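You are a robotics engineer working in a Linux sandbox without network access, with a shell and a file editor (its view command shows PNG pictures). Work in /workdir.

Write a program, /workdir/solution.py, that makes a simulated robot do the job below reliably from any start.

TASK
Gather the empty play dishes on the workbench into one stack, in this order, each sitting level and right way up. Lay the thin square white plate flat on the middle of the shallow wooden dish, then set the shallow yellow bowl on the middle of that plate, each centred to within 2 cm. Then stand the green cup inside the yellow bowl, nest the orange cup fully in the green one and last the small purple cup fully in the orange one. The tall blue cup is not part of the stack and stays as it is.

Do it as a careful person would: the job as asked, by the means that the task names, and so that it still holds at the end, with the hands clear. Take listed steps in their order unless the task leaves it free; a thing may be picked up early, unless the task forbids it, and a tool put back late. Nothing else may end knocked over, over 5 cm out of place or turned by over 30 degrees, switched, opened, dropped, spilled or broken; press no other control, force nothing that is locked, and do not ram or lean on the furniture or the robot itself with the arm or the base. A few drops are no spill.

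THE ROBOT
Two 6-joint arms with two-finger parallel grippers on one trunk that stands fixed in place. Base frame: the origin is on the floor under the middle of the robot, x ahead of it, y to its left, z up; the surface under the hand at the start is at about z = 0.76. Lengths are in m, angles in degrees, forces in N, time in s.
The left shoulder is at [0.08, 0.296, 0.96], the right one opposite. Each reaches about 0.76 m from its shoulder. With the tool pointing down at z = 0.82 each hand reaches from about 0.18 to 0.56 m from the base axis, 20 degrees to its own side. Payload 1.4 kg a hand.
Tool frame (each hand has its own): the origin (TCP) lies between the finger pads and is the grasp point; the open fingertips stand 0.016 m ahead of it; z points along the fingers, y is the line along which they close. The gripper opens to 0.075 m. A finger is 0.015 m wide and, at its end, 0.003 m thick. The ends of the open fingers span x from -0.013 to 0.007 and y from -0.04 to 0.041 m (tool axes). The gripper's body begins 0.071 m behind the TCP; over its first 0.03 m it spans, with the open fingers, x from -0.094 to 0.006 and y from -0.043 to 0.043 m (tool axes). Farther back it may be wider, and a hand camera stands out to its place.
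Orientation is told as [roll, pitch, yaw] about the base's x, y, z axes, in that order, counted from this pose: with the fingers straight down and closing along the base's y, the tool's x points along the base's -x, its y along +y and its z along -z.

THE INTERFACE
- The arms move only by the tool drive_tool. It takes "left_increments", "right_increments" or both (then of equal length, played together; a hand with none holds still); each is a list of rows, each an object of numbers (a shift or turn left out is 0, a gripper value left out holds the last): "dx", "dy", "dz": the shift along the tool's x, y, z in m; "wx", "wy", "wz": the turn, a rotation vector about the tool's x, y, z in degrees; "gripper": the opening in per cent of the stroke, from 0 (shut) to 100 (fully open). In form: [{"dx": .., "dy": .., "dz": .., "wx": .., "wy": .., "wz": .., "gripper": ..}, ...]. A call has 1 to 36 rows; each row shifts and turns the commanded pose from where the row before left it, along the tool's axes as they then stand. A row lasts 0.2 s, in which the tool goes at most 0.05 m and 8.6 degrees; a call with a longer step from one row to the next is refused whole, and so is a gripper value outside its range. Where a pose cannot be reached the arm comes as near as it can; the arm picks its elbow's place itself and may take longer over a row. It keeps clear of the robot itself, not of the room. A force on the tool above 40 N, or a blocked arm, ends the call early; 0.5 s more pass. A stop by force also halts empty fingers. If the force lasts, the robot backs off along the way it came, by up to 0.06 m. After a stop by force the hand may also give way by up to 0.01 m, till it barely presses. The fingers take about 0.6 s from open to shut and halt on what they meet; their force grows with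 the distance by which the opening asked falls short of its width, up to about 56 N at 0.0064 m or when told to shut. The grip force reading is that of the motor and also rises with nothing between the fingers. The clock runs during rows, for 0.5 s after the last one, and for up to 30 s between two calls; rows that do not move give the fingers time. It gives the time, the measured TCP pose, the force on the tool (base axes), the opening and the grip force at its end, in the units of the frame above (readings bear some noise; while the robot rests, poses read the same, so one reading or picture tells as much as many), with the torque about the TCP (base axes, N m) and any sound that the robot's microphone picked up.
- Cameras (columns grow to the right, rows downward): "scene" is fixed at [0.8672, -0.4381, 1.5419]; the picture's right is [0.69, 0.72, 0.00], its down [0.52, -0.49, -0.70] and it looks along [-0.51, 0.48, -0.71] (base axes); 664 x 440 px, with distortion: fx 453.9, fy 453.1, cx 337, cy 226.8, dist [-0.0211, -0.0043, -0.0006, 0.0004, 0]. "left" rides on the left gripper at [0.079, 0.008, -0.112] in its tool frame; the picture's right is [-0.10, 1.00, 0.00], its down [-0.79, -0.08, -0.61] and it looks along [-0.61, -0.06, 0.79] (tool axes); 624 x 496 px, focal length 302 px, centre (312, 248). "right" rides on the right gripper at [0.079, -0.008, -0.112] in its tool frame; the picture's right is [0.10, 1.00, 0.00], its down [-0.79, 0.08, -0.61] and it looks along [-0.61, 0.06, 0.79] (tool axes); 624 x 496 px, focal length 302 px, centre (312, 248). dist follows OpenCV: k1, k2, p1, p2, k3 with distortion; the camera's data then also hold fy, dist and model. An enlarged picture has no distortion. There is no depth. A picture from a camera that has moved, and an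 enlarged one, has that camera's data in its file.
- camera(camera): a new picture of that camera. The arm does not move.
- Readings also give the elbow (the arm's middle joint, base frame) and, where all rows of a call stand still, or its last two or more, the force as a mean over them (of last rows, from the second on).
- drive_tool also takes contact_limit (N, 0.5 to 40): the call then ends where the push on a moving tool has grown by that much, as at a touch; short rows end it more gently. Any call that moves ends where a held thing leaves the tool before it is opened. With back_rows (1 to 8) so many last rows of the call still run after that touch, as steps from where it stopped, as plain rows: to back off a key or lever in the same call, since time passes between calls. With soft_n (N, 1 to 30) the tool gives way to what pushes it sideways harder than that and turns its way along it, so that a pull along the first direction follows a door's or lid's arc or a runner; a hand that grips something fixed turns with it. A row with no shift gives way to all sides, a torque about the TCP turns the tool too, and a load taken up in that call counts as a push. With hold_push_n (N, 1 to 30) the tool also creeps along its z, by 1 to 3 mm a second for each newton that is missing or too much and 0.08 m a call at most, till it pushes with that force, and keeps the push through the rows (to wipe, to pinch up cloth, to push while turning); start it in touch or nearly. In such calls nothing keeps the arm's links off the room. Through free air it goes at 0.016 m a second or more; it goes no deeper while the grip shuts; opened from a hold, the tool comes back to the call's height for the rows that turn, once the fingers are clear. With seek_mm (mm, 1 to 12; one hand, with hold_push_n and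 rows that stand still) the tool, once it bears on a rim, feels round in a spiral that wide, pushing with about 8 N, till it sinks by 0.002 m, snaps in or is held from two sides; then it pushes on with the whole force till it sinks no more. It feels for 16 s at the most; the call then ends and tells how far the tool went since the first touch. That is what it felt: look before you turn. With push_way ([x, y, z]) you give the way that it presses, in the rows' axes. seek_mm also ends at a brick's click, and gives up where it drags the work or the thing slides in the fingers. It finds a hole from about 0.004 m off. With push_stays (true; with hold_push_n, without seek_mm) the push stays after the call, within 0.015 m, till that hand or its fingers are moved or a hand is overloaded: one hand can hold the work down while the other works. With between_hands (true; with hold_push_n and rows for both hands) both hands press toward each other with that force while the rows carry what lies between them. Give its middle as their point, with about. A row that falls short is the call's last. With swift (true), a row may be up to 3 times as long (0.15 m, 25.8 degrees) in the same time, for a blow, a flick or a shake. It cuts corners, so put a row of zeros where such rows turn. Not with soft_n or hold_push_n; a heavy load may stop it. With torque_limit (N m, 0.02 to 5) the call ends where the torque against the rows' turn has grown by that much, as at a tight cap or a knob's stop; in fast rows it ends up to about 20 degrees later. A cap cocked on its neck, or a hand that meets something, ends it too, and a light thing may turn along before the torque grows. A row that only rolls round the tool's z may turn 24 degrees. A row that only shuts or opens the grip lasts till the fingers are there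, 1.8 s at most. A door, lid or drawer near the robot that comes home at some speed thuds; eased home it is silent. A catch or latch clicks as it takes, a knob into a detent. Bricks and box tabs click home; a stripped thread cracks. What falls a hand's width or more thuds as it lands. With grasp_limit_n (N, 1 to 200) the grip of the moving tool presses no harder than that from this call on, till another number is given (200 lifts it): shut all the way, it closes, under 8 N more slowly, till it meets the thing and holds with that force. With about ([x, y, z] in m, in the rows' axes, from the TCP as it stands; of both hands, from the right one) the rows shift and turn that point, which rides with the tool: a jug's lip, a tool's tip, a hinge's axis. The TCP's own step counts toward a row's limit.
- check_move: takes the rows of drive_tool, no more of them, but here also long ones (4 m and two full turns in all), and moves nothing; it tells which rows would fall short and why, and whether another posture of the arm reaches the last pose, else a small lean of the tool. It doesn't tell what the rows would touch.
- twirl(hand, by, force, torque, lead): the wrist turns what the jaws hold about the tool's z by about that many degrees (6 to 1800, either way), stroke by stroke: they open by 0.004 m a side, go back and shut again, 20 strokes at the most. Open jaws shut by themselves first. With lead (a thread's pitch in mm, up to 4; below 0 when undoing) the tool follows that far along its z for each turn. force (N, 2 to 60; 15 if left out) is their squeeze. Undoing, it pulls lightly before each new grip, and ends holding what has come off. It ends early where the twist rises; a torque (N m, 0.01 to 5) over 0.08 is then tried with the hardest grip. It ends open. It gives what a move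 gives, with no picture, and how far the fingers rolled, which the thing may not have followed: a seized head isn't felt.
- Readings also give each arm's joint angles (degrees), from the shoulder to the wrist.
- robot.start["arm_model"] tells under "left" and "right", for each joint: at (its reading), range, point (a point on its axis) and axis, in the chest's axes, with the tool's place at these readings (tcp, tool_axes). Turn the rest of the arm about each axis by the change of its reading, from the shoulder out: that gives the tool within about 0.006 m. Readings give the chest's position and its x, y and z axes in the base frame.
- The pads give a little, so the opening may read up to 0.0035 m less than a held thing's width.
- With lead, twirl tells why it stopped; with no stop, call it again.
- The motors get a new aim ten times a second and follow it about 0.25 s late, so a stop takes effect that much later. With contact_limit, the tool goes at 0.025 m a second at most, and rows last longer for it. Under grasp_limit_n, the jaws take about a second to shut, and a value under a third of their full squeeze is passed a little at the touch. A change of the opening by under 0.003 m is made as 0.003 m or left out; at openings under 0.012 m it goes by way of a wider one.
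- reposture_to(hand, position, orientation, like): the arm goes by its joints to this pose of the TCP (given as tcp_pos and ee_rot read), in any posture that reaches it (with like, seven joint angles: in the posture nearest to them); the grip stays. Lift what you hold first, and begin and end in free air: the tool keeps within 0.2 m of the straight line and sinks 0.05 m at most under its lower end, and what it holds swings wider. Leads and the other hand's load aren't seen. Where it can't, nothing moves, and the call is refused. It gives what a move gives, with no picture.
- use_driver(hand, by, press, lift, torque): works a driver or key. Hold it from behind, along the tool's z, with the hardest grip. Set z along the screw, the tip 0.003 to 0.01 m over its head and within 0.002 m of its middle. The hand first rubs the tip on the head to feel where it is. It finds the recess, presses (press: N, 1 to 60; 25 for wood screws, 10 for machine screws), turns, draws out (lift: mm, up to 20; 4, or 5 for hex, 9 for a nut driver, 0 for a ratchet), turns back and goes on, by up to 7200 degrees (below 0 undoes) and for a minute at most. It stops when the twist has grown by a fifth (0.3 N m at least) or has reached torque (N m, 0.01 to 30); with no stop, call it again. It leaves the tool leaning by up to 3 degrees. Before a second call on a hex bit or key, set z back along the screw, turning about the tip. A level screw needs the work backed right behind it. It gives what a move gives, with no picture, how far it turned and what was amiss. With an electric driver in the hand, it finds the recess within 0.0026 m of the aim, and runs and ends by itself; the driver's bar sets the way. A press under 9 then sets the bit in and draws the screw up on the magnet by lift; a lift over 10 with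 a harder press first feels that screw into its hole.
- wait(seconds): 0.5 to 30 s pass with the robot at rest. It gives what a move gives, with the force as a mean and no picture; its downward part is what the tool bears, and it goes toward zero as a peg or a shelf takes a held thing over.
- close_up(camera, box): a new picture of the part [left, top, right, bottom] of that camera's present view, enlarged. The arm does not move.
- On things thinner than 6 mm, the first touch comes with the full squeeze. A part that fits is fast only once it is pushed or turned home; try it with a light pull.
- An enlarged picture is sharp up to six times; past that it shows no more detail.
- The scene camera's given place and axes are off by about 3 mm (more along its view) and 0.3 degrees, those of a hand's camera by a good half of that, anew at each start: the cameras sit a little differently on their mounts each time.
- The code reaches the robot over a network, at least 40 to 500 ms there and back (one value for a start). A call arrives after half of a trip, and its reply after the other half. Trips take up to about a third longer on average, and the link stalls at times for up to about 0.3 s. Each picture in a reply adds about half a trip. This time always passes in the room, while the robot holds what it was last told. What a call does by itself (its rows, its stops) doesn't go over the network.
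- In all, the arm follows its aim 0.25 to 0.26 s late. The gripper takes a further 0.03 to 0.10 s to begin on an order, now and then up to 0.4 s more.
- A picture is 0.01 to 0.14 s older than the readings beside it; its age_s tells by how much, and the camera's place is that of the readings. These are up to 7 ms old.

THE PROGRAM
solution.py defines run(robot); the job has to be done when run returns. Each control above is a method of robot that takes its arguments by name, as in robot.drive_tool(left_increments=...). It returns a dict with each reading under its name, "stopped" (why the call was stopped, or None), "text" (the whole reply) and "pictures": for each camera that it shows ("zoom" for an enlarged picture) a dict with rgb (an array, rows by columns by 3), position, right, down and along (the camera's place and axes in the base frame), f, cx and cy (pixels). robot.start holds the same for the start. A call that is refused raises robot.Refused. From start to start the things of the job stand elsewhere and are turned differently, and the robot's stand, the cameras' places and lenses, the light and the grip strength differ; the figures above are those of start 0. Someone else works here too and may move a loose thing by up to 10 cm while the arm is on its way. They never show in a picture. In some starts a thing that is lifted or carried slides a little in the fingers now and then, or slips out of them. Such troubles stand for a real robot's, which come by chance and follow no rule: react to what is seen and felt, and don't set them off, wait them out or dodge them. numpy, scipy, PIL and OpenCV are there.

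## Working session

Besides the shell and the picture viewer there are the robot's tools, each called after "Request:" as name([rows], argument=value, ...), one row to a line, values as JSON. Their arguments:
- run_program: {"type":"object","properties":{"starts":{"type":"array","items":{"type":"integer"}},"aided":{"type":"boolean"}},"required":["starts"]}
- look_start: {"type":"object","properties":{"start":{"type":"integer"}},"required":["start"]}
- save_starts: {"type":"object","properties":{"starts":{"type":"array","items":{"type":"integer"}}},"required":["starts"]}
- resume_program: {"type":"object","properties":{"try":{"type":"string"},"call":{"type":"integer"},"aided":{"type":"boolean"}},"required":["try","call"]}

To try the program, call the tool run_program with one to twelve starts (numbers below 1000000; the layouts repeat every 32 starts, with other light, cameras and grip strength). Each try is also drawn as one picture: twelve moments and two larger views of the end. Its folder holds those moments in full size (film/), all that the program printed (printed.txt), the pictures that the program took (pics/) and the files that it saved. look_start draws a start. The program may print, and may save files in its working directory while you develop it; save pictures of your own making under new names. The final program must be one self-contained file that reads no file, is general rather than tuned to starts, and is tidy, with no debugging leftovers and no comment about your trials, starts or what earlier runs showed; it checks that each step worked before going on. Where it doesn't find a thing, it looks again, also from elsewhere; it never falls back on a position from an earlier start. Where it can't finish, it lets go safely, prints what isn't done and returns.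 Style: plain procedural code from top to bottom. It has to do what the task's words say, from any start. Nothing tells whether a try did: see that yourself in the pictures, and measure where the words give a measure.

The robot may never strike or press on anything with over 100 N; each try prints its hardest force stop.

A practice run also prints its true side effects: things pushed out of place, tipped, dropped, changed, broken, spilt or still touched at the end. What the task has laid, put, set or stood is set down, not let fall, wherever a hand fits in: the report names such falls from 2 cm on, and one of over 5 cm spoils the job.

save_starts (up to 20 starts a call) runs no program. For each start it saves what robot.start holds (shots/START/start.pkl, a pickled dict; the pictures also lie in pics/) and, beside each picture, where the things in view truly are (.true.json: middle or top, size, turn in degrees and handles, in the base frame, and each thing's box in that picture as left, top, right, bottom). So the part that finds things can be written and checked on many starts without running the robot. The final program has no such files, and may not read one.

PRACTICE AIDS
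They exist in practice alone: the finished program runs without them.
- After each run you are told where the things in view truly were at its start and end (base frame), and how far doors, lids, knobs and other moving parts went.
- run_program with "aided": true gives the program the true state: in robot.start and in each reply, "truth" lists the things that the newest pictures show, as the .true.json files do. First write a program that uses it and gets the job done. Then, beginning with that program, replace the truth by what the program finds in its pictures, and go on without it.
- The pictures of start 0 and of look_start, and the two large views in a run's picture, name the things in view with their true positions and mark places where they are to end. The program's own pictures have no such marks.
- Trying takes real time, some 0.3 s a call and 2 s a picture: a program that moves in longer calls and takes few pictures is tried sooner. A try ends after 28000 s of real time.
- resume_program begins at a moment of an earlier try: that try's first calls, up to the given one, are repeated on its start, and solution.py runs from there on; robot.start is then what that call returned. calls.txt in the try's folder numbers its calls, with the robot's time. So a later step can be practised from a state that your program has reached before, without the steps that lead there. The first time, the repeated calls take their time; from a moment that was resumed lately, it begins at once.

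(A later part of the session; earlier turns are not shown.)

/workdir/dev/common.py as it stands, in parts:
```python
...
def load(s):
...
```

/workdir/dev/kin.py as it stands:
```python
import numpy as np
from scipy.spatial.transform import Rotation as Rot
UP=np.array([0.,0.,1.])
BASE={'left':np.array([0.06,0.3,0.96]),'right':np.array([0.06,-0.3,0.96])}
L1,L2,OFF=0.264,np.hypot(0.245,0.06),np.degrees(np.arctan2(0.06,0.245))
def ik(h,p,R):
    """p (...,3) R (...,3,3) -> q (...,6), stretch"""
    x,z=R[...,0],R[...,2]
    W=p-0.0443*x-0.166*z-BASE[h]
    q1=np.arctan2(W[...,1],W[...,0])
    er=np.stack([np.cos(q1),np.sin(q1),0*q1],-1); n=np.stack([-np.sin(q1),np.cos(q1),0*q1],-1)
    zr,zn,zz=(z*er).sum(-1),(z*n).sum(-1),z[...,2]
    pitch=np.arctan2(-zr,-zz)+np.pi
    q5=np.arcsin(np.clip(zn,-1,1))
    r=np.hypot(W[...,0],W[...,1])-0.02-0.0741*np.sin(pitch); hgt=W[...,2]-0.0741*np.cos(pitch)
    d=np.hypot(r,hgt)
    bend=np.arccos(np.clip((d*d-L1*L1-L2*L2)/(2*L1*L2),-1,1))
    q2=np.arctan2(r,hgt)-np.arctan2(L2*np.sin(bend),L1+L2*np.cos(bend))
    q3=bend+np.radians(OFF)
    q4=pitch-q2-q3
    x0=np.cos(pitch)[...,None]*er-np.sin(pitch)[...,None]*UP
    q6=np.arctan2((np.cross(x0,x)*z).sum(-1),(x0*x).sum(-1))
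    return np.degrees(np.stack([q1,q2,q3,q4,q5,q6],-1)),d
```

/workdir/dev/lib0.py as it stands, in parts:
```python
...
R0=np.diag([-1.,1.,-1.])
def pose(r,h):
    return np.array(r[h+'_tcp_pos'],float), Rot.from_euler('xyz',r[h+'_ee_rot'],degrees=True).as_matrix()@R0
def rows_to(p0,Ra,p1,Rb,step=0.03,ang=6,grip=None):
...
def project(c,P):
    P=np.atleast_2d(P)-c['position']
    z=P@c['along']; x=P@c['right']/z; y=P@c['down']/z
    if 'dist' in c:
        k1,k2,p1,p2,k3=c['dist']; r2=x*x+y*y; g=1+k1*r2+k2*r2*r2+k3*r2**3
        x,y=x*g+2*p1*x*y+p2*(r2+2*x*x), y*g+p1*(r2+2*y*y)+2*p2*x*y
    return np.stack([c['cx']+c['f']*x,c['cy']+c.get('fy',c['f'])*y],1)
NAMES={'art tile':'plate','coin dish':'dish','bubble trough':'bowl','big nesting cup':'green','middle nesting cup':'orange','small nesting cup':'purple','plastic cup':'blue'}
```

View /workdir/dev/l.png

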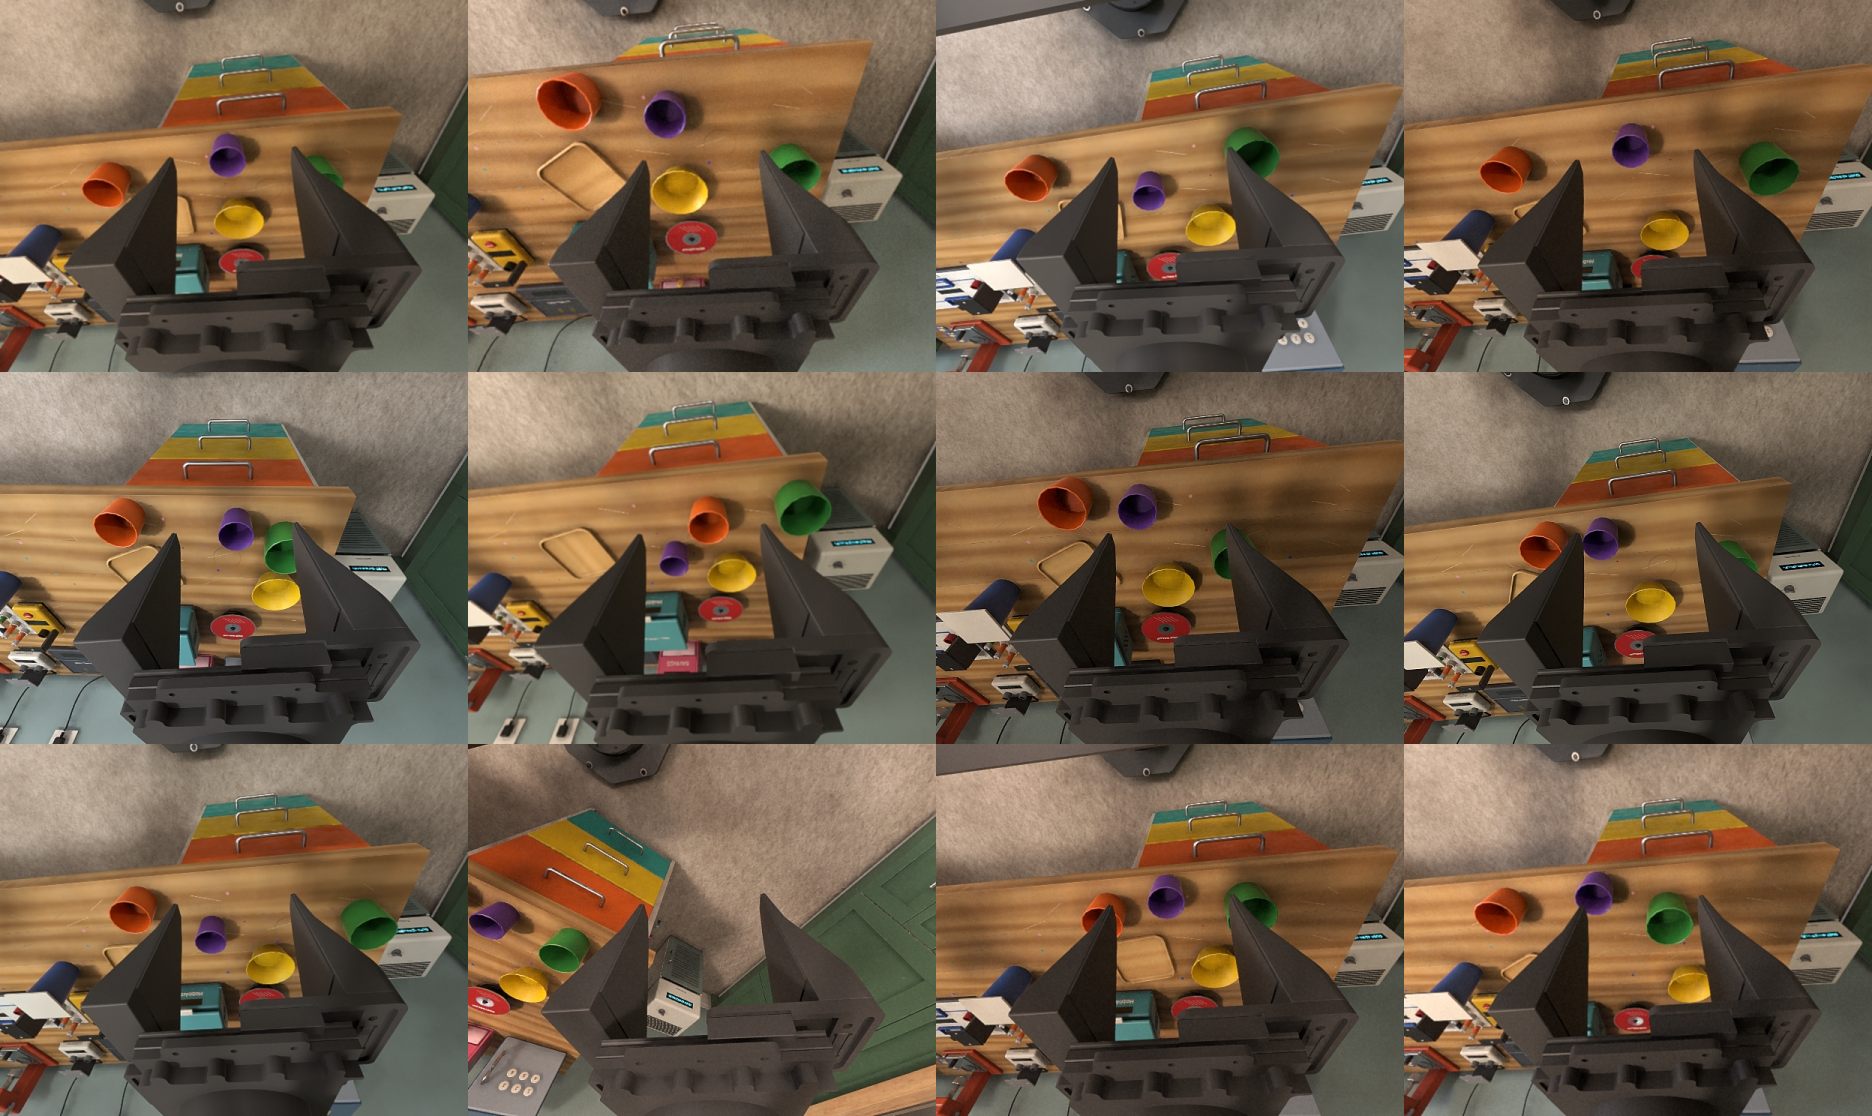

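```bash
cd /workdir; cat dev/lib0.py dev/kin.py > solution.py; cat >> solution.py <<'E'
def ok(h,p,R,dm=0.50):
    q,d=ik(h,p,R)
    return (d<dm)&(q[...,2]<168)&(abs(q[...,3])<82)&(abs(q[...,4])<82)&(abs(q[...,5])<104)&(q[...,1]<112)
def pinch(az,s,psi,beta):
    er=np.stack([np.cos(az),np.sin(az),0*az],-1)
    w=np.cos(beta)*UP+np.sin(beta)*er; n=np.cos(beta)*er-np.sin(beta)*UP
    y=s*n; x0=np.cross(y,-w)
    z=-w*np.cos(psi)-x0*np.sin(psi); x=x0*np.cos(psi)-w*np.sin(psi)
    return er,np.stack([x,y,z],-1)
def run(robot):
    s=robot.start; log=[]
    T={NAMES[t['name']]:t for t in s['truth'] if t['name'] in NAMES}
    sc=s['pictures']['scene']
    cmd={h:pose(s,h) for h in ('left','right')}
    def go(h,p,R,grip=None,**kw):
        rows=rows_to(*cmd[h],np.array(p),R,grip=grip,step=0.04,ang=8)
        r=robot.drive_tool(**{h+'_increments':rows},**kw)
        cmd[h]=(np.array(p),R)
        q,Q=pose(r,h)
        print(h,'want',np.round(p,3),'err mm',np.round((q-p)*1000,1),'rot',np.round(Rot.from_matrix(Q@R.T).as_rotvec(degrees=True),1),r['stopped'],r[h+'_joint angles'])
        return r
    def shoot(h,r,k,c,zoom):
        a=robot.camera(camera=h); e=dict(h=h,k=k,r={x:y for x,y in r.items() if x!='pictures'},pic=a['pictures'][h],T=T)
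        if zoom:
            u,v=project(e['pic'],c)[0]; w=zoom*302/np.linalg.norm(c-e['pic']['position'])
            e['zoom']=robot.close_up(camera=h,box=[int(max(0,u-w)),int(max(0,v-w*.8)),int(min(624,u+w)),int(min(496,v+w*.8))])['pictures']['zoom']
        log.append(e)
    go('right',[0.27,-0.45,1.03],R0)
    P={'bowl':(0.051,0.041,20),'green':(0.038,0.06,2.5),'orange':(0.033,0.056,2.5),'purple':(0.028,0.052,2.5)}
    az=np.radians(np.arange(0,360,5.))
    for k,(r,hh,b) in P.items():
        c=np.array(T[k]['centre'])
        for psi,sg,want in ((0,1,0),(0,-1,70),(20,1,-30),(40,-1,0)):
            er,R=pinch(az,sg,np.radians(psi),np.radians(b))
            a=np.array([c[0],c[1],0.76+hh+0.065])+r*er
            q,d=ik('left',a,R); cost=abs(q[:,5]-want)+1000*~ok('left',a,R); i=cost.argmin()
            if cost[i]>500: continue
            rr=go('left',a[i],R[i]); shoot('left',rr,k,c,0.08)
    D=np.array(T['dish']['centre'])
    rr=go('left',D+[-0.03,0.03,0.14],Rot.from_euler('y',-30,degrees=True).as_matrix()@R0); shoot('left',rr,'dish',D,0.11)
    go('left',[0.27,0.45,1.03],R0)
    c=np.array(T['plate']['centre'])
    def tool(hd,pit,sg):
        a=np.radians(hd); t=np.radians(pit)
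        z=np.array([np.cos(a)*np.cos(t),np.sin(a)*np.cos(t),-np.sin(t)]); y=sg*(UP-z*z[2]); y/=np.linalg.norm(y); return np.stack([np.cross(y,z),y,z],-1)
    R=tool(45,14,1); f=np.array([.707,.707,0])
    go('right',c-0.11*f+0.15*UP,R)
    for back,up in((0.11,0.09),(0.10,0.05),(0.095,0.02)):
        rr=go('right',c-back*f+up*UP,R); shoot('right',rr,'plate',c,0.08)
    go('right',c-0.11*f+0.15*UP,R)
    R=tool(-10,35,1)@Rot.from_euler('z',-30,degrees=True).as_matrix()
    rr=go('right',D+[-0.06,-0.02,0.17],R); shoot('right',rr,'dish',D,0.11)
    u,v=project(sc,D)[0]
    log.append(dict(k='scene',zoom=robot.close_up(camera='scene',box=[int(u-55),int(v-45),int(u+55),int(v+45)])['pictures']['zoom']))
    pickle.dump(log,open('log.pkl','wb'))
E
```

```text
(no output)
```

Request:
run_program(starts=[0,1,3], aided=true)

```text
start 0: the program ran to its end; ended at 75 s after 68 calls; force stops 0; side effects: none; picture: runs/004_start0/film.png
truly, at the start (base frame, m): art tile middle [0.55, -0.25, 0.862], turned 90.0 degrees; coin dish middle [0.529, 0.137, 0.766], turned 78.0 degrees; bubble trough middle [0.577, 0.416, 0.781], turned 52.0 degrees; big nesting cup middle [0.402, 0.419, 0.79], turned 53.0 degrees; bubble cup top [0.577, 0.416, 0.764], turned 52.0 degrees; middle nesting cup middle [0.393, 0.041, 0.788], turned 172.0 degrees; nest cup top [0.402, 0.419, 0.764], turned 53.0 degrees; small nesting cup middle [0.445, 0.303, 0.786], turned 153.0 degrees; nest cup top [0.393, 0.041, 0.764], turned 172.0 degrees; plastic cup middle [0.55, -0.25, 0.81], turned 90.0 degrees; cell tester test button middle [0.66, -0.25, 0.789], slid to -0.0 (shut 0.0, open 0.003); rechargeable cell middle [0.689, -0.345, 0.791], turned -90.0 degrees; cell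 tester middle [0.7, -0.25, 0.798], turned -90.0 degrees; cell rack middle [0.71, -0.345, 0.769], turned -90.0 degrees; cell tester contact flap middle [0.74, -0.25, 0.84], turned to -0.0 degrees (shut 0.0, open 115.0); rechargeable cell middle [0.731, -0.345, 0.791], turned -90.0 degrees
truly, at the end (base frame, m): art tile middle [0.55, -0.25, 0.862], turned 90.0 degrees; coin dish middle [0.529, 0.137, 0.766], turned 78.0 degrees; bubble trough middle [0.577, 0.416, 0.781], turned 52.0 degrees; big nesting cup middle [0.402, 0.419, 0.79], turned 53.0 degrees; bubble cup top [0.577, 0.416, 0.764], turned 52.0 degrees; middle nesting cup middle [0.393, 0.041, 0.788], turned 172.0 degrees; nest cup top [0.402, 0.419, 0.764], turned 53.0 degrees; small nesting cup middle [0.445, 0.303, 0.786], turned 153.0 degrees; plastic cup middle [0.55, -0.25, 0.81], turned 90.0 degrees
truly, parts that move: cell tester test button slides from 0 (shut) to 3 (open) mm: -0 at the start, -0 to -0 on the way, -0 at the end; cell tester contact flap turns from 0 (shut) to 115 (open) degrees: -0 at the start, -0 to -0 on the way, -0 at the end; orange bench drawer slides from 0 (shut) to 400 (open) mm: 0 at the start, 0 to 0 on the way, 0 at the end; toy safe number button slides from 0 (shut) to 3 (open) mm: -0 at the start, -0 to -0 on the way, -0 at the end; disc polisher lid turns from 0 (shut) to 100 (open) degrees: -0 at the start, -0 to -0 on the way, -0 at the end; disc polisher crank turns from 0 (shut) to 360 (open) degrees: 0 at the start, 0 to 0 on the way, 0 at the end; counting coin bank reset button slides from 0 (shut) to 3 (open) mm: -0 at the start, -0 to -0 on the way, -0 at the end; circuit board contact flap turns from 0 (shut) to 115 (open) degrees: -0 at the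 start, -0 to -0 on the way, -0 at the end
453 0.885] err mm [-1.1 -0.3  1.3] rot [ 0.4 -0.1  0.4] None [-26.1, 31.3, 0.0, 85.9, 62.6, 87.8, -0.7]
left want [0.369 0.4   0.885] err mm [-0.5  0.8 -2.2] rot [-0.3  0.4  0.4] None [-10.4, 16.1, 0.0, 108.7, 53.3, 90.6, -70.0]
left want [0.371 0.441 0.885] err mm [ 0.7 -1.1 -2.3] rot [-0.2  0.7 -0.6] None [-23.9, 10.9, 0.0, 115.0, 36.2, 98.0, 29.7]
left want [0.412 0.382 0.885] err mm [-0.4  1.  -2.3] rot [0.1 0.4 0.7] None [-11.3, 1.1, 0.0, 133.1, 6.3, 94.9, 1.7]
left want [0.41  0.07  0.881] err mm [-0.6  1.   1. ] rot [ 0.2 -0.5  0.3] None [32.2, 45.5, 0.0, 63.4, 70.6, 87.9, 2.5]
left want [0.363 0.055 0.881] err mm [ 0.2  1.  -4.3] rot [0.4 0.6 0.4] None [45.2, 30.3, 0.0, 89.8, 58.2, 90.7, -69.4]
left want [0.396 0.074 0.881] err mm [-1.  -1.  -4.3] rot [ 0.5  0.6 -0.4] None [34.3, 24.3, 0.0, 98.5, 39.3, 97.5, 28.1]
left want [0.372 0.016 0.881] err mm [ 1.7  1.5 -4. ] rot [0.4 0.2 0.7] None [43.8, 14.3, 0.0, 119.3, 7.0, 94.9, 1.7]
left want [0.443 0.331 0.877] err mm [ 0.5 -1.1  1.4] rot [-0.2 -0.2  0.1] None [-5.6, 37.5, 0.0, 77.9, 64.5, 87.3, -0.4]
left want [0.417 0.298 0.877] err mm [ 0.7  1.  -4. ] rot [-0.   0.7  0.4] None [7.2, 23.6, 0.0, 100.8, 54.0, 90.7, -72.4]
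left want [0.429 0.326 0.877] err mm [-0.3 -0.9 -3.8] rot [-0.2  0.6 -0.6] None [-3.7, 17.2, 0.0, 109.2, 35.6, 97.9, 30.0]
left want [0.443 0.275 0.877] err mm [ 1.4  2.8 -3.6] rot [0.2 0.5 0.9] None [4.4, 7.2, 0.0, 129.0, 4.4, 92.1, -1.5]
left want [0.499 0.167 0.906] err mm [-0.5  3.4  0.3] rot [-0.  -0.4 -0.2] None [18.3, 25.2, 0.0, 92.8, 32.8, 99.1, 15.8]
left want [0.27 0.45 1.03] err mm [ 1.2 -4.5  1.5] rot [ 0.2 -0.1  0.3] None [-29.7, 5.5, 0.0, 87.0, 87.3, 90.1, -29.4]
right want [ 0.472 -0.328  1.012] err mm [-174.4 -105.3   12.6] rot [-63.   25.3  33.2] None [-31.3, 10.0, 0.0, 83.4, 87.2, 79.9, -26.8]
right want [ 0.472 -0.328  0.952] err mm [-179.3 -156.9   49.3] rot [-62.4  25.9  33. ] None [-39.2, 16.1, 0.0, 81.3, 85.1, 80.0, -34.4]
right want [ 0.479 -0.321  0.912] err mm [-188.1 -196.7   63. ] rot [-62.3  25.7  32.8] None [-43.5, 20.6, 0.0, 81.3, 81.3, 80.1, -38.6]
right want [ 0.483 -0.317  0.882] err mm [-193.2 -225.4   77.9] rot [-62.1  25.7  32.9] None [-46.5, 24.8, 0.0, 78.8, 80.2, 80.2, -41.6]
right want [ 0.472 -0.328  1.012] err mm [-174.2 -108.3    9.2] rot [-62.3  26.   33.2] None [-31.7, 11.0, 0.0, 83.1, 87.2, 80.0, -26.8]
right want [0.469 0.117 0.936] err mm [-299.4 -510.2  -63.5] rot [-38.1  36.1  50.1] None [-42.4, -43.2, 0.0, 156.4, 45.2, 79.4, -35.6]

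start 1: the program ran to its end; ended at 61 s after 68 calls; force stops 0; side effects: none; picture: runs/004_start1/film.png
truly, at the start (base frame, m): art tile middle [0.6, -0.3, 0.862], turned 90.0 degrees; coin dish middle [0.573, -0.01, 0.766], turned 176.0 degrees; bubble trough middle [0.574, 0.162, 0.781], turned 162.0 degrees; big nesting cup middle [0.479, 0.312, 0.79], turned 174.0 degrees; bubble cup top [0.574, 0.162, 0.764], turned 162.0 degrees; middle nesting cup middle [0.451, -0.071, 0.788], turned 83.0 degrees; small nesting cup middle [0.41, 0.155, 0.786], turned -119.0 degrees; nest cup top [0.451, -0.071, 0.764], turned 83.0 degrees; plastic cup middle [0.6, -0.3, 0.81], turned 90.0 degrees
truly, at the end (base frame, m): art tile middle [0.6, -0.3, 0.862], turned 90.0 degrees; coin dish middle [0.573, -0.01, 0.766], turned 176.0 degrees; bubble trough middle [0.574, 0.162, 0.781], turned 162.0 degrees; big nesting cup middle [0.479, 0.312, 0.79], turned 174.0 degrees; bubble cup top [0.574, 0.162, 0.764], turned 162.0 degrees; middle nesting cup middle [0.451, -0.071, 0.788], turned 83.0 degrees; small nesting cup middle [0.41, 0.155, 0.786], turned -119.0 degrees; nest cup top [0.451, -0.071, 0.764], turned 83.0 degrees; plastic cup middle [0.6, -0.3, 0.81], turned 90.0 degrees; disc polisher lid middle [0.756, -0.023, 0.849], turned to -0.0 degrees (shut 0.0, open 100.0); disc polisher middle [0.76, -0.023, 0.801], turned -90.0 degrees; disc polisher crank middle [0.76, -0.123, 0.822], turned to 0.0 degrees (shut 0.0, open 360.0); game disc middle [0.74, 0.157, 0.791], turned -90.0 degrees; disc stand middle [0.74, 0.157, 0.778], turned 90.0 degrees
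truly, parts that move: orange bench drawer slides from 0 (shut) to 400 (open) mm: 0 at the start, 0 to 0 on the way, 0 at the end; disc polisher lid turns from 0 (shut) to 100 (open) degrees: -0 at the start, -0 to -0 on the way, -0 at the end; disc polisher crank turns from 0 (shut) to 360 (open) degrees: 0 at the start, 0 to 0 on the way, 0 at the end; toy safe number button slides from 0 (shut) to 3 (open) mm: -0 at the start, -0 to -0 on the way, -0 at the end; cell tester test button slides from 0 (shut) to 3 (open) mm: -0 at the start, -0 to -0 on the way, -0 at the end
7, 71.8, 88.0, 2.5]
left want [0.442 0.302 0.885] err mm [ 0.6  0.2 -2.1] rot [-0.3  0.4  0.5] None [6.0, 28.5, 0.0, 91.1, 58.5, 90.6, -68.4]
left want [0.457 0.343 0.885] err mm [ 0.6 -2.1 -2.7] rot [-0.3  0.4 -0.4] None [-5.8, 22.6, 0.0, 99.7, 39.4, 97.2, 28.1]
left want [0.476 0.274 0.885] err mm [ 0.1  2.3 -2.8] rot [0.3 0.6 0.8] None [4.3, 12.5, 0.0, 120.2, 7.9, 92.2, -1.7]
left want [ 0.424 -0.052  0.881] err mm [-0.1  2.5  4.8] rot [-0.1 -0.7 -0. ] None [39.1, 54.5, 0.0, 46.4, 76.1, 90.5, 94.1]
left want [ 0.43  -0.046  0.881] err mm [-4.2 -2.6 -5.5] rot [   4.5   -3.5 -141.8] None [39.3, 50.4, 0.0, 56.3, 71.4, 90.4, 117.4]
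left want [ 0.457 -0.039  0.881] err mm [-31.   -9.7  -5.6] rot [-12.   19.1  86.3] None [39.3, 50.4, 0.0, 56.3, 71.4, 90.4, 117.4]
left want [ 0.428 -0.094  0.881] err mm [33.2 27.  15.8] rot [-17.6  30.8  99.6] None [42.0, 68.0, 0.0, 17.2, 87.5, 103.1, 101.4]
left want [0.417 0.182 0.877] err mm [ -63.6 -264.4   18.6] rot [-4.8  2.4 84.9] None [47.5, 38.1, 0.0, 73.9, 61.3, 89.0, 117.6]
left want [0.382 0.16  0.877] err mm [ -15.2 -266.6   40.5] rot [ -9.7   5.9 119.4] None [47.9, 64.2, 0.0, 20.6, 88.4, 88.7, 67.8]
left want [0.405 0.183 0.877] err mm [ -52.6 -285.7   25. ] rot [-8.3 14.3 55.9] None [50.8, 54.2, 0.0, 42.5, 85.1, 93.9, 117.6]
left want [0.398 0.13  0.877] err mm [ -38.5 -238.7   38.4] rot [-17.6  32.8  83.3] None [51.7, 56.4, 0.0, 35.2, 87.8, 97.5, 113.2]
left want [0.543 0.02  0.906] err mm [-68.6  -4.2 -62.1] rot [-17.   31.7  83.2] None [28.2, 64.8, 0.0, 37.1, 84.8, 85.3, 111.6]
left want [0.27 0.45 1.03] err mm [ 111.2 -458.4 -122.7] rot [ 0.9 13.8 83.1] None [34.4, 38.5, 0.0, 72.1, 73.3, 78.0, 117.5]
right want [ 0.522 -0.378  1.012] err mm [-231.2  -63.6   14.1] rot [-66.1  26.8  34.7] None [-31.2, 9.4, 0.0, 83.6, 87.4, 83.4, -28.2]
right want [ 0.522 -0.378  0.952] err mm [-234.4 -117.4   55.1] rot [-65.7  27.3  34.3] None [-39.3, 15.7, 0.0, 80.2, 85.4, 83.5, -35.7]
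right want [ 0.529 -0.371  0.912] err mm [-241.8 -157.6   72.5] rot [-65.8  27.2  34.2] None [-43.4, 20.4, 0.0, 79.2, 82.2, 83.6, -39.9]
right want [ 0.533 -0.367  0.882] err mm [-246.2 -187.8   87.7] rot [-65.6  27.3  34.2] None [-46.5, 24.8, 0.0, 76.4, 81.1, 83.7, -42.9]
right want [ 0.522 -0.378  1.012] err mm [-226.9  -64.2   12.3] rot [-65.9  26.8  34.6] None [-30.9, 10.3, 0.0, 83.0, 87.0, 83.3, -27.7]
right want [ 0.513 -0.03   0.936] err mm [-352.  -395.7  -53.8] rot [-45.9  36.6  47.8] None [-53.2, -46.3, 0.0, 156.7, 43.2, 77.1, -47.5]

start 3: the program ran to its end; ended at 73 s after 59 calls; force stops 0; side effects: none; picture: runs/004_start3/film.png
truly, at the start (base frame, m): art tile middle [0.55, -0.3, 0.862], turned 90.0 degrees; coin dish middle [0.523, -0.124, 0.766], turned 79.0 degrees; bubble trough middle [0.557, 0.13, 0.781], turned -89.0 degrees; big nesting cup middle [0.391, 0.203, 0.79], turned -60.0 degrees; bubble cup top [0.557, 0.13, 0.764], turned -89.0 degrees; middle nesting cup middle [0.378, -0.177, 0.788], turned 160.0 degrees; nest cup top [0.391, 0.203, 0.764], turned -60.0 degrees; small nesting cup middle [0.442, 0.021, 0.786], turned 29.0 degrees; nest cup top [0.378, -0.177, 0.764], turned 160.0 degrees; plastic cup middle [0.55, -0.3, 0.81], turned 90.0 degrees
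truly, at the end (base frame, m): art tile middle [0.55, -0.3, 0.862], turned 90.0 degrees; coin dish middle [0.523, -0.124, 0.766], turned 79.0 degrees; bubble trough middle [0.557, 0.13, 0.781], turned -89.0 degrees; big nesting cup middle [0.391, 0.203, 0.79], turned -60.0 degrees; bubble cup top [0.557, 0.13, 0.764], turned -89.0 degrees; middle nesting cup middle [0.378, -0.177, 0.788], turned 160.0 degrees; nest cup top [0.391, 0.203, 0.764], turned -60.0 degrees; small nesting cup middle [0.442, 0.021, 0.786], turned 29.0 degrees; nest cup top [0.378, -0.177, 0.764], turned 160.0 degrees; plastic cup middle [0.55, -0.3, 0.81], turned 90.0 degrees
truly, parts that move: orange bench drawer slides from 0 (shut) to 400 (open) mm: 0 at the start, 0 to 0 on the way, 0 at the end; disc polisher lid turns from 0 (shut) to 100 (open) degrees: -0 at the start, -0 to -0 on the way, -0 at the end; toy safe number button slides from 0 (shut) to 3 (open) mm: -0 at the start, -0 to -0 on the way, -0 at the end; disc polisher crank turns from 0 (shut) to 360 (open) degrees: 0 at the start, 0 to 0 on the way, 0 at the end; cell tester test button slides from 0 (shut) to 3 (open) mm: -0 at the start, -0 to -0 on the way, -0 at the end
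0.866] err mm [-1.   1.7 -6.4] rot [-0.1  1.1  0.4] None [27.6, 36.8, 0.0, 86.4, 39.3, 97.1, -68.0]
left want [0.544 0.179 0.866] err mm [-0.8  0.4 -5.9] rot [ 0.6  0.8 -0.4] None [8.6, 39.5, 0.0, 81.5, 33.4, 81.2, 28.8]
left want [0.544 0.081 0.866] err mm [ 1.1 -1.   7.3] rot [-1.  -0.5  0.2] None [32.1, 39.8, 0.0, 83.6, 19.2, 115.7, 1.5]
left want [0.398 0.24  0.885] err mm [ 2.3  1.  -4.1] rot [0.6 0.4 0.1] None [9.0, 29.2, 0.0, 90.6, 60.7, 88.0, -0.9]
left want [0.353 0.206 0.885] err mm [ 1.4  0.3 -1.6] rot [0.1 0.5 0.3] None [25.7, 13.1, 0.0, 112.5, 52.6, 90.8, -69.0]
left want [0.378 0.239 0.885] err mm [ 0.8 -0.9 -2. ] rot [ 0.1  0.3 -0.3] None [11.3, 7.2, 0.0, 119.2, 35.4, 98.1, 30.1]
left want [0.378 0.167 0.885] err mm [ 1.1  0.9 -1.5] rot [0.3 0.4 0.7] None [24.8, -2.4, 0.0, 136.4, 6.7, 95.6, 2.6]
left want [ 0.349 -0.194  0.881] err mm [1.4 1.4 3.4] rot [-0.4 -0.4  0.7] None [60.3, 43.8, 0.0, 72.6, 23.0, 92.6, -0.9]
left want [0.444 0.049 0.877] err mm [-0.2  0.3  3. ] rot [-0.1 -0.7 -0.5] None [30.1, 56.2, 0.0, 44.4, 77.7, 88.0, 24.6]
left want [0.417 0.033 0.877] err mm [ 0.5  0.5 -6.6] rot [0.5 0.9 0.3] None [42.4, 43.6, 0.0, 69.3, 65.6, 90.6, -72.3]
left want [0.444 0.049 0.877] err mm [-0.6 -1.2 -5. ] rot [ 0.4  0.8 -0.4] None [33.4, 36.3, 0.0, 80.9, 44.7, 97.1, 27.3]
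left want [ 0.424 -0.     0.877] err mm [ 2.1  0.3 -4.2] rot [0.6 0.6 0.7] None [40.4, 24.7, 0.0, 105.8, 10.4, 92.7, -0.8]
left want [ 0.493 -0.094  0.906] err mm [-5.6  8.9  5.3] rot [-1.4 -2.5 -4.9] None [45.1, 62.4, 0.0, 27.7, 63.3, 109.4, 35.9]
left want [0.27 0.45 1.03] err mm [33.2 24.4 -7.1] rot [-0.3 -1.5 -4.2] None [-31.3, 13.6, 0.0, 79.3, 86.0, 89.0, -35.5]
right want [ 0.472 -0.378  1.012] err mm [-186.8  -63.    15.8] rot [-65.8  26.8  34.6] None [-31.7, 8.5, 0.0, 84.3, 87.7, 83.2, -28.6]
right want [ 0.472 -0.378  0.952] err mm [-190.4 -118.4   54.7] rot [-65.6  27.1  34.4] None [-40.2, 15.0, 0.0, 81.3, 85.4, 83.4, -36.7]
right want [ 0.479 -0.371  0.912] err mm [-197.9 -159.7   70.6] rot [-65.5  27.1  34.4] None [-44.4, 19.9, 0.0, 80.3, 82.0, 83.4, -40.9]
right want [ 0.483 -0.367  0.882] err mm [-202.3 -191.2   85.6] rot [-65.5  27.   34.2] None [-47.6, 24.4, 0.0, 77.5, 80.5, 83.5, -44.1]
right want [ 0.472 -0.378  1.012] err mm [-183.1  -69.1   12.3] rot [-65.8  27.   34.5] None [-32.3, 9.9, 0.0, 83.5, 87.3, 83.2, -29.0]
right want [ 0.463 -0.144  0.936] err mm [-303.2 -303.2  -53.3] rot [-56.6  31.6  41.1] None [-65.9, -55.3, 0.0, 162.9, 36.8, 67.1, -56.5]
```

```bash
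cd /workdir/dev; python3 -c "
import pickle,cv2,numpy as np
L=pickle.load(open('../runs/004_start1/log.pkl','rb'))
for e in L[8:10]: print(e['r']['text'][:260].replace(chr(10),' / '),'...',e['r']['text'][-420:].replace(chr(10),' / '), [k for k in e['r'] if 'left_' not in k and 'right_' not in k]); print()
L=pickle.load(open('../runs/004_start0/log.pkl','rb'))
print([e['k'] for e in L])
ims=[e['pic']['rgb'] for e in L[:16]]
cv2.imwrite('l.png',cv2.resize(np.vstack([np.hstack(ims[i*4:i*4+4]) for i in range(4)]),None,fx=.7,fy=.7,interpolation=cv2.INTER_AREA)[...,::-1])
"
```

```text
clock: 31.2 / left_tcp_pos: [0.4239, -0.0496, 0.8858] / left_ee_rot: [-3.1, -0.3, 55.0] / left_contact_force: [-10.0, 9.2, -1.8] / left_ft_torque: [0.03, 0.02, -0.03] / left_opening: 0.0751 / left_gripper_force: 0.1 / left_joint angles: [39.1, 54.5, 0.0, 46.4, 76.1, 90.5, 9 ... ht_ee_rot: [-0.6, -0.3, -0.4] / right_contact_force: [-1.1, 0.9, -1.0] / right_ft_torque: [-0.01, -0.01, -0.01] / right_opening: 0.0751 / right_gripper_force: 0.1 / right_joint angles: [-30.3, 5.3, 0.0, 87.6, 86.6, 90.3, -29.9] / right_elbow: [0.098, -0.3221, 1.223] / left joints allow a turn about the tool's z of: [20.0, -20.0] / chest position: [-0.0001, -0.0, 0.9601] / chest axes: [[1.0, 0.0, 0.0], [0.0, 1.0, 0.0], [0.0, 0.0, 1.0]] ['stopped', 'text', 'clock', "left joints allow a turn about the tool's z of", 'chest position', 'chest axes', 'truth']

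clock: 33.3 / left_tcp_pos: [0.4256, -0.0483, 0.8755] / left_ee_rot: [-1.8, 0.5, 78.1] / left_contact_force: [6.7, -5.2, 0.2] / left_ft_torque: [0.04, 0.02, 0.02] / left_opening: 0.0751 / left_gripper_force: 0.0 / left_joint angles: [39.3, 50.4, 0.0, 56.3, 71.4, 90.4, 117.4 ...  / right_ee_rot: [-0.6, -0.3, -0.4] / right_contact_force: [-1.2, 1.4, -1.3] / right_ft_torque: [-0.01, -0.05, 0.0] / right_opening: 0.0751 / right_gripper_force: 0.1 / right_joint angles: [-30.3, 5.3, 0.0, 87.6, 86.6, 90.3, -29.9] / right_elbow: [0.098, -0.3221, 1.223] / left joints allow a turn about the tool's z of: [50.0, 0.0] / chest position: [-0.0001, -0.0, 0.9601] / chest axes: [[1.0, 0.0, 0.0], [0.0, 1.0, 0.0], [0.0, 0.0, 1.0]] ['stopped', 'text', 'clock', 'left hand out of reach, approached as far as the arm can', "left joints allow a turn about the tool's z of", 'chest position', 'chest axes', 'truth']

['bowl', 'bowl', 'bowl', 'bowl', 'green', 'green', 'green', 'green', 'orange', 'orange', 'orange', 'orange', 'purple', 'purple', 'purple', 'purple', 'dish', 'plate', 'plate', 'plate', 'dish', 'scene']
```

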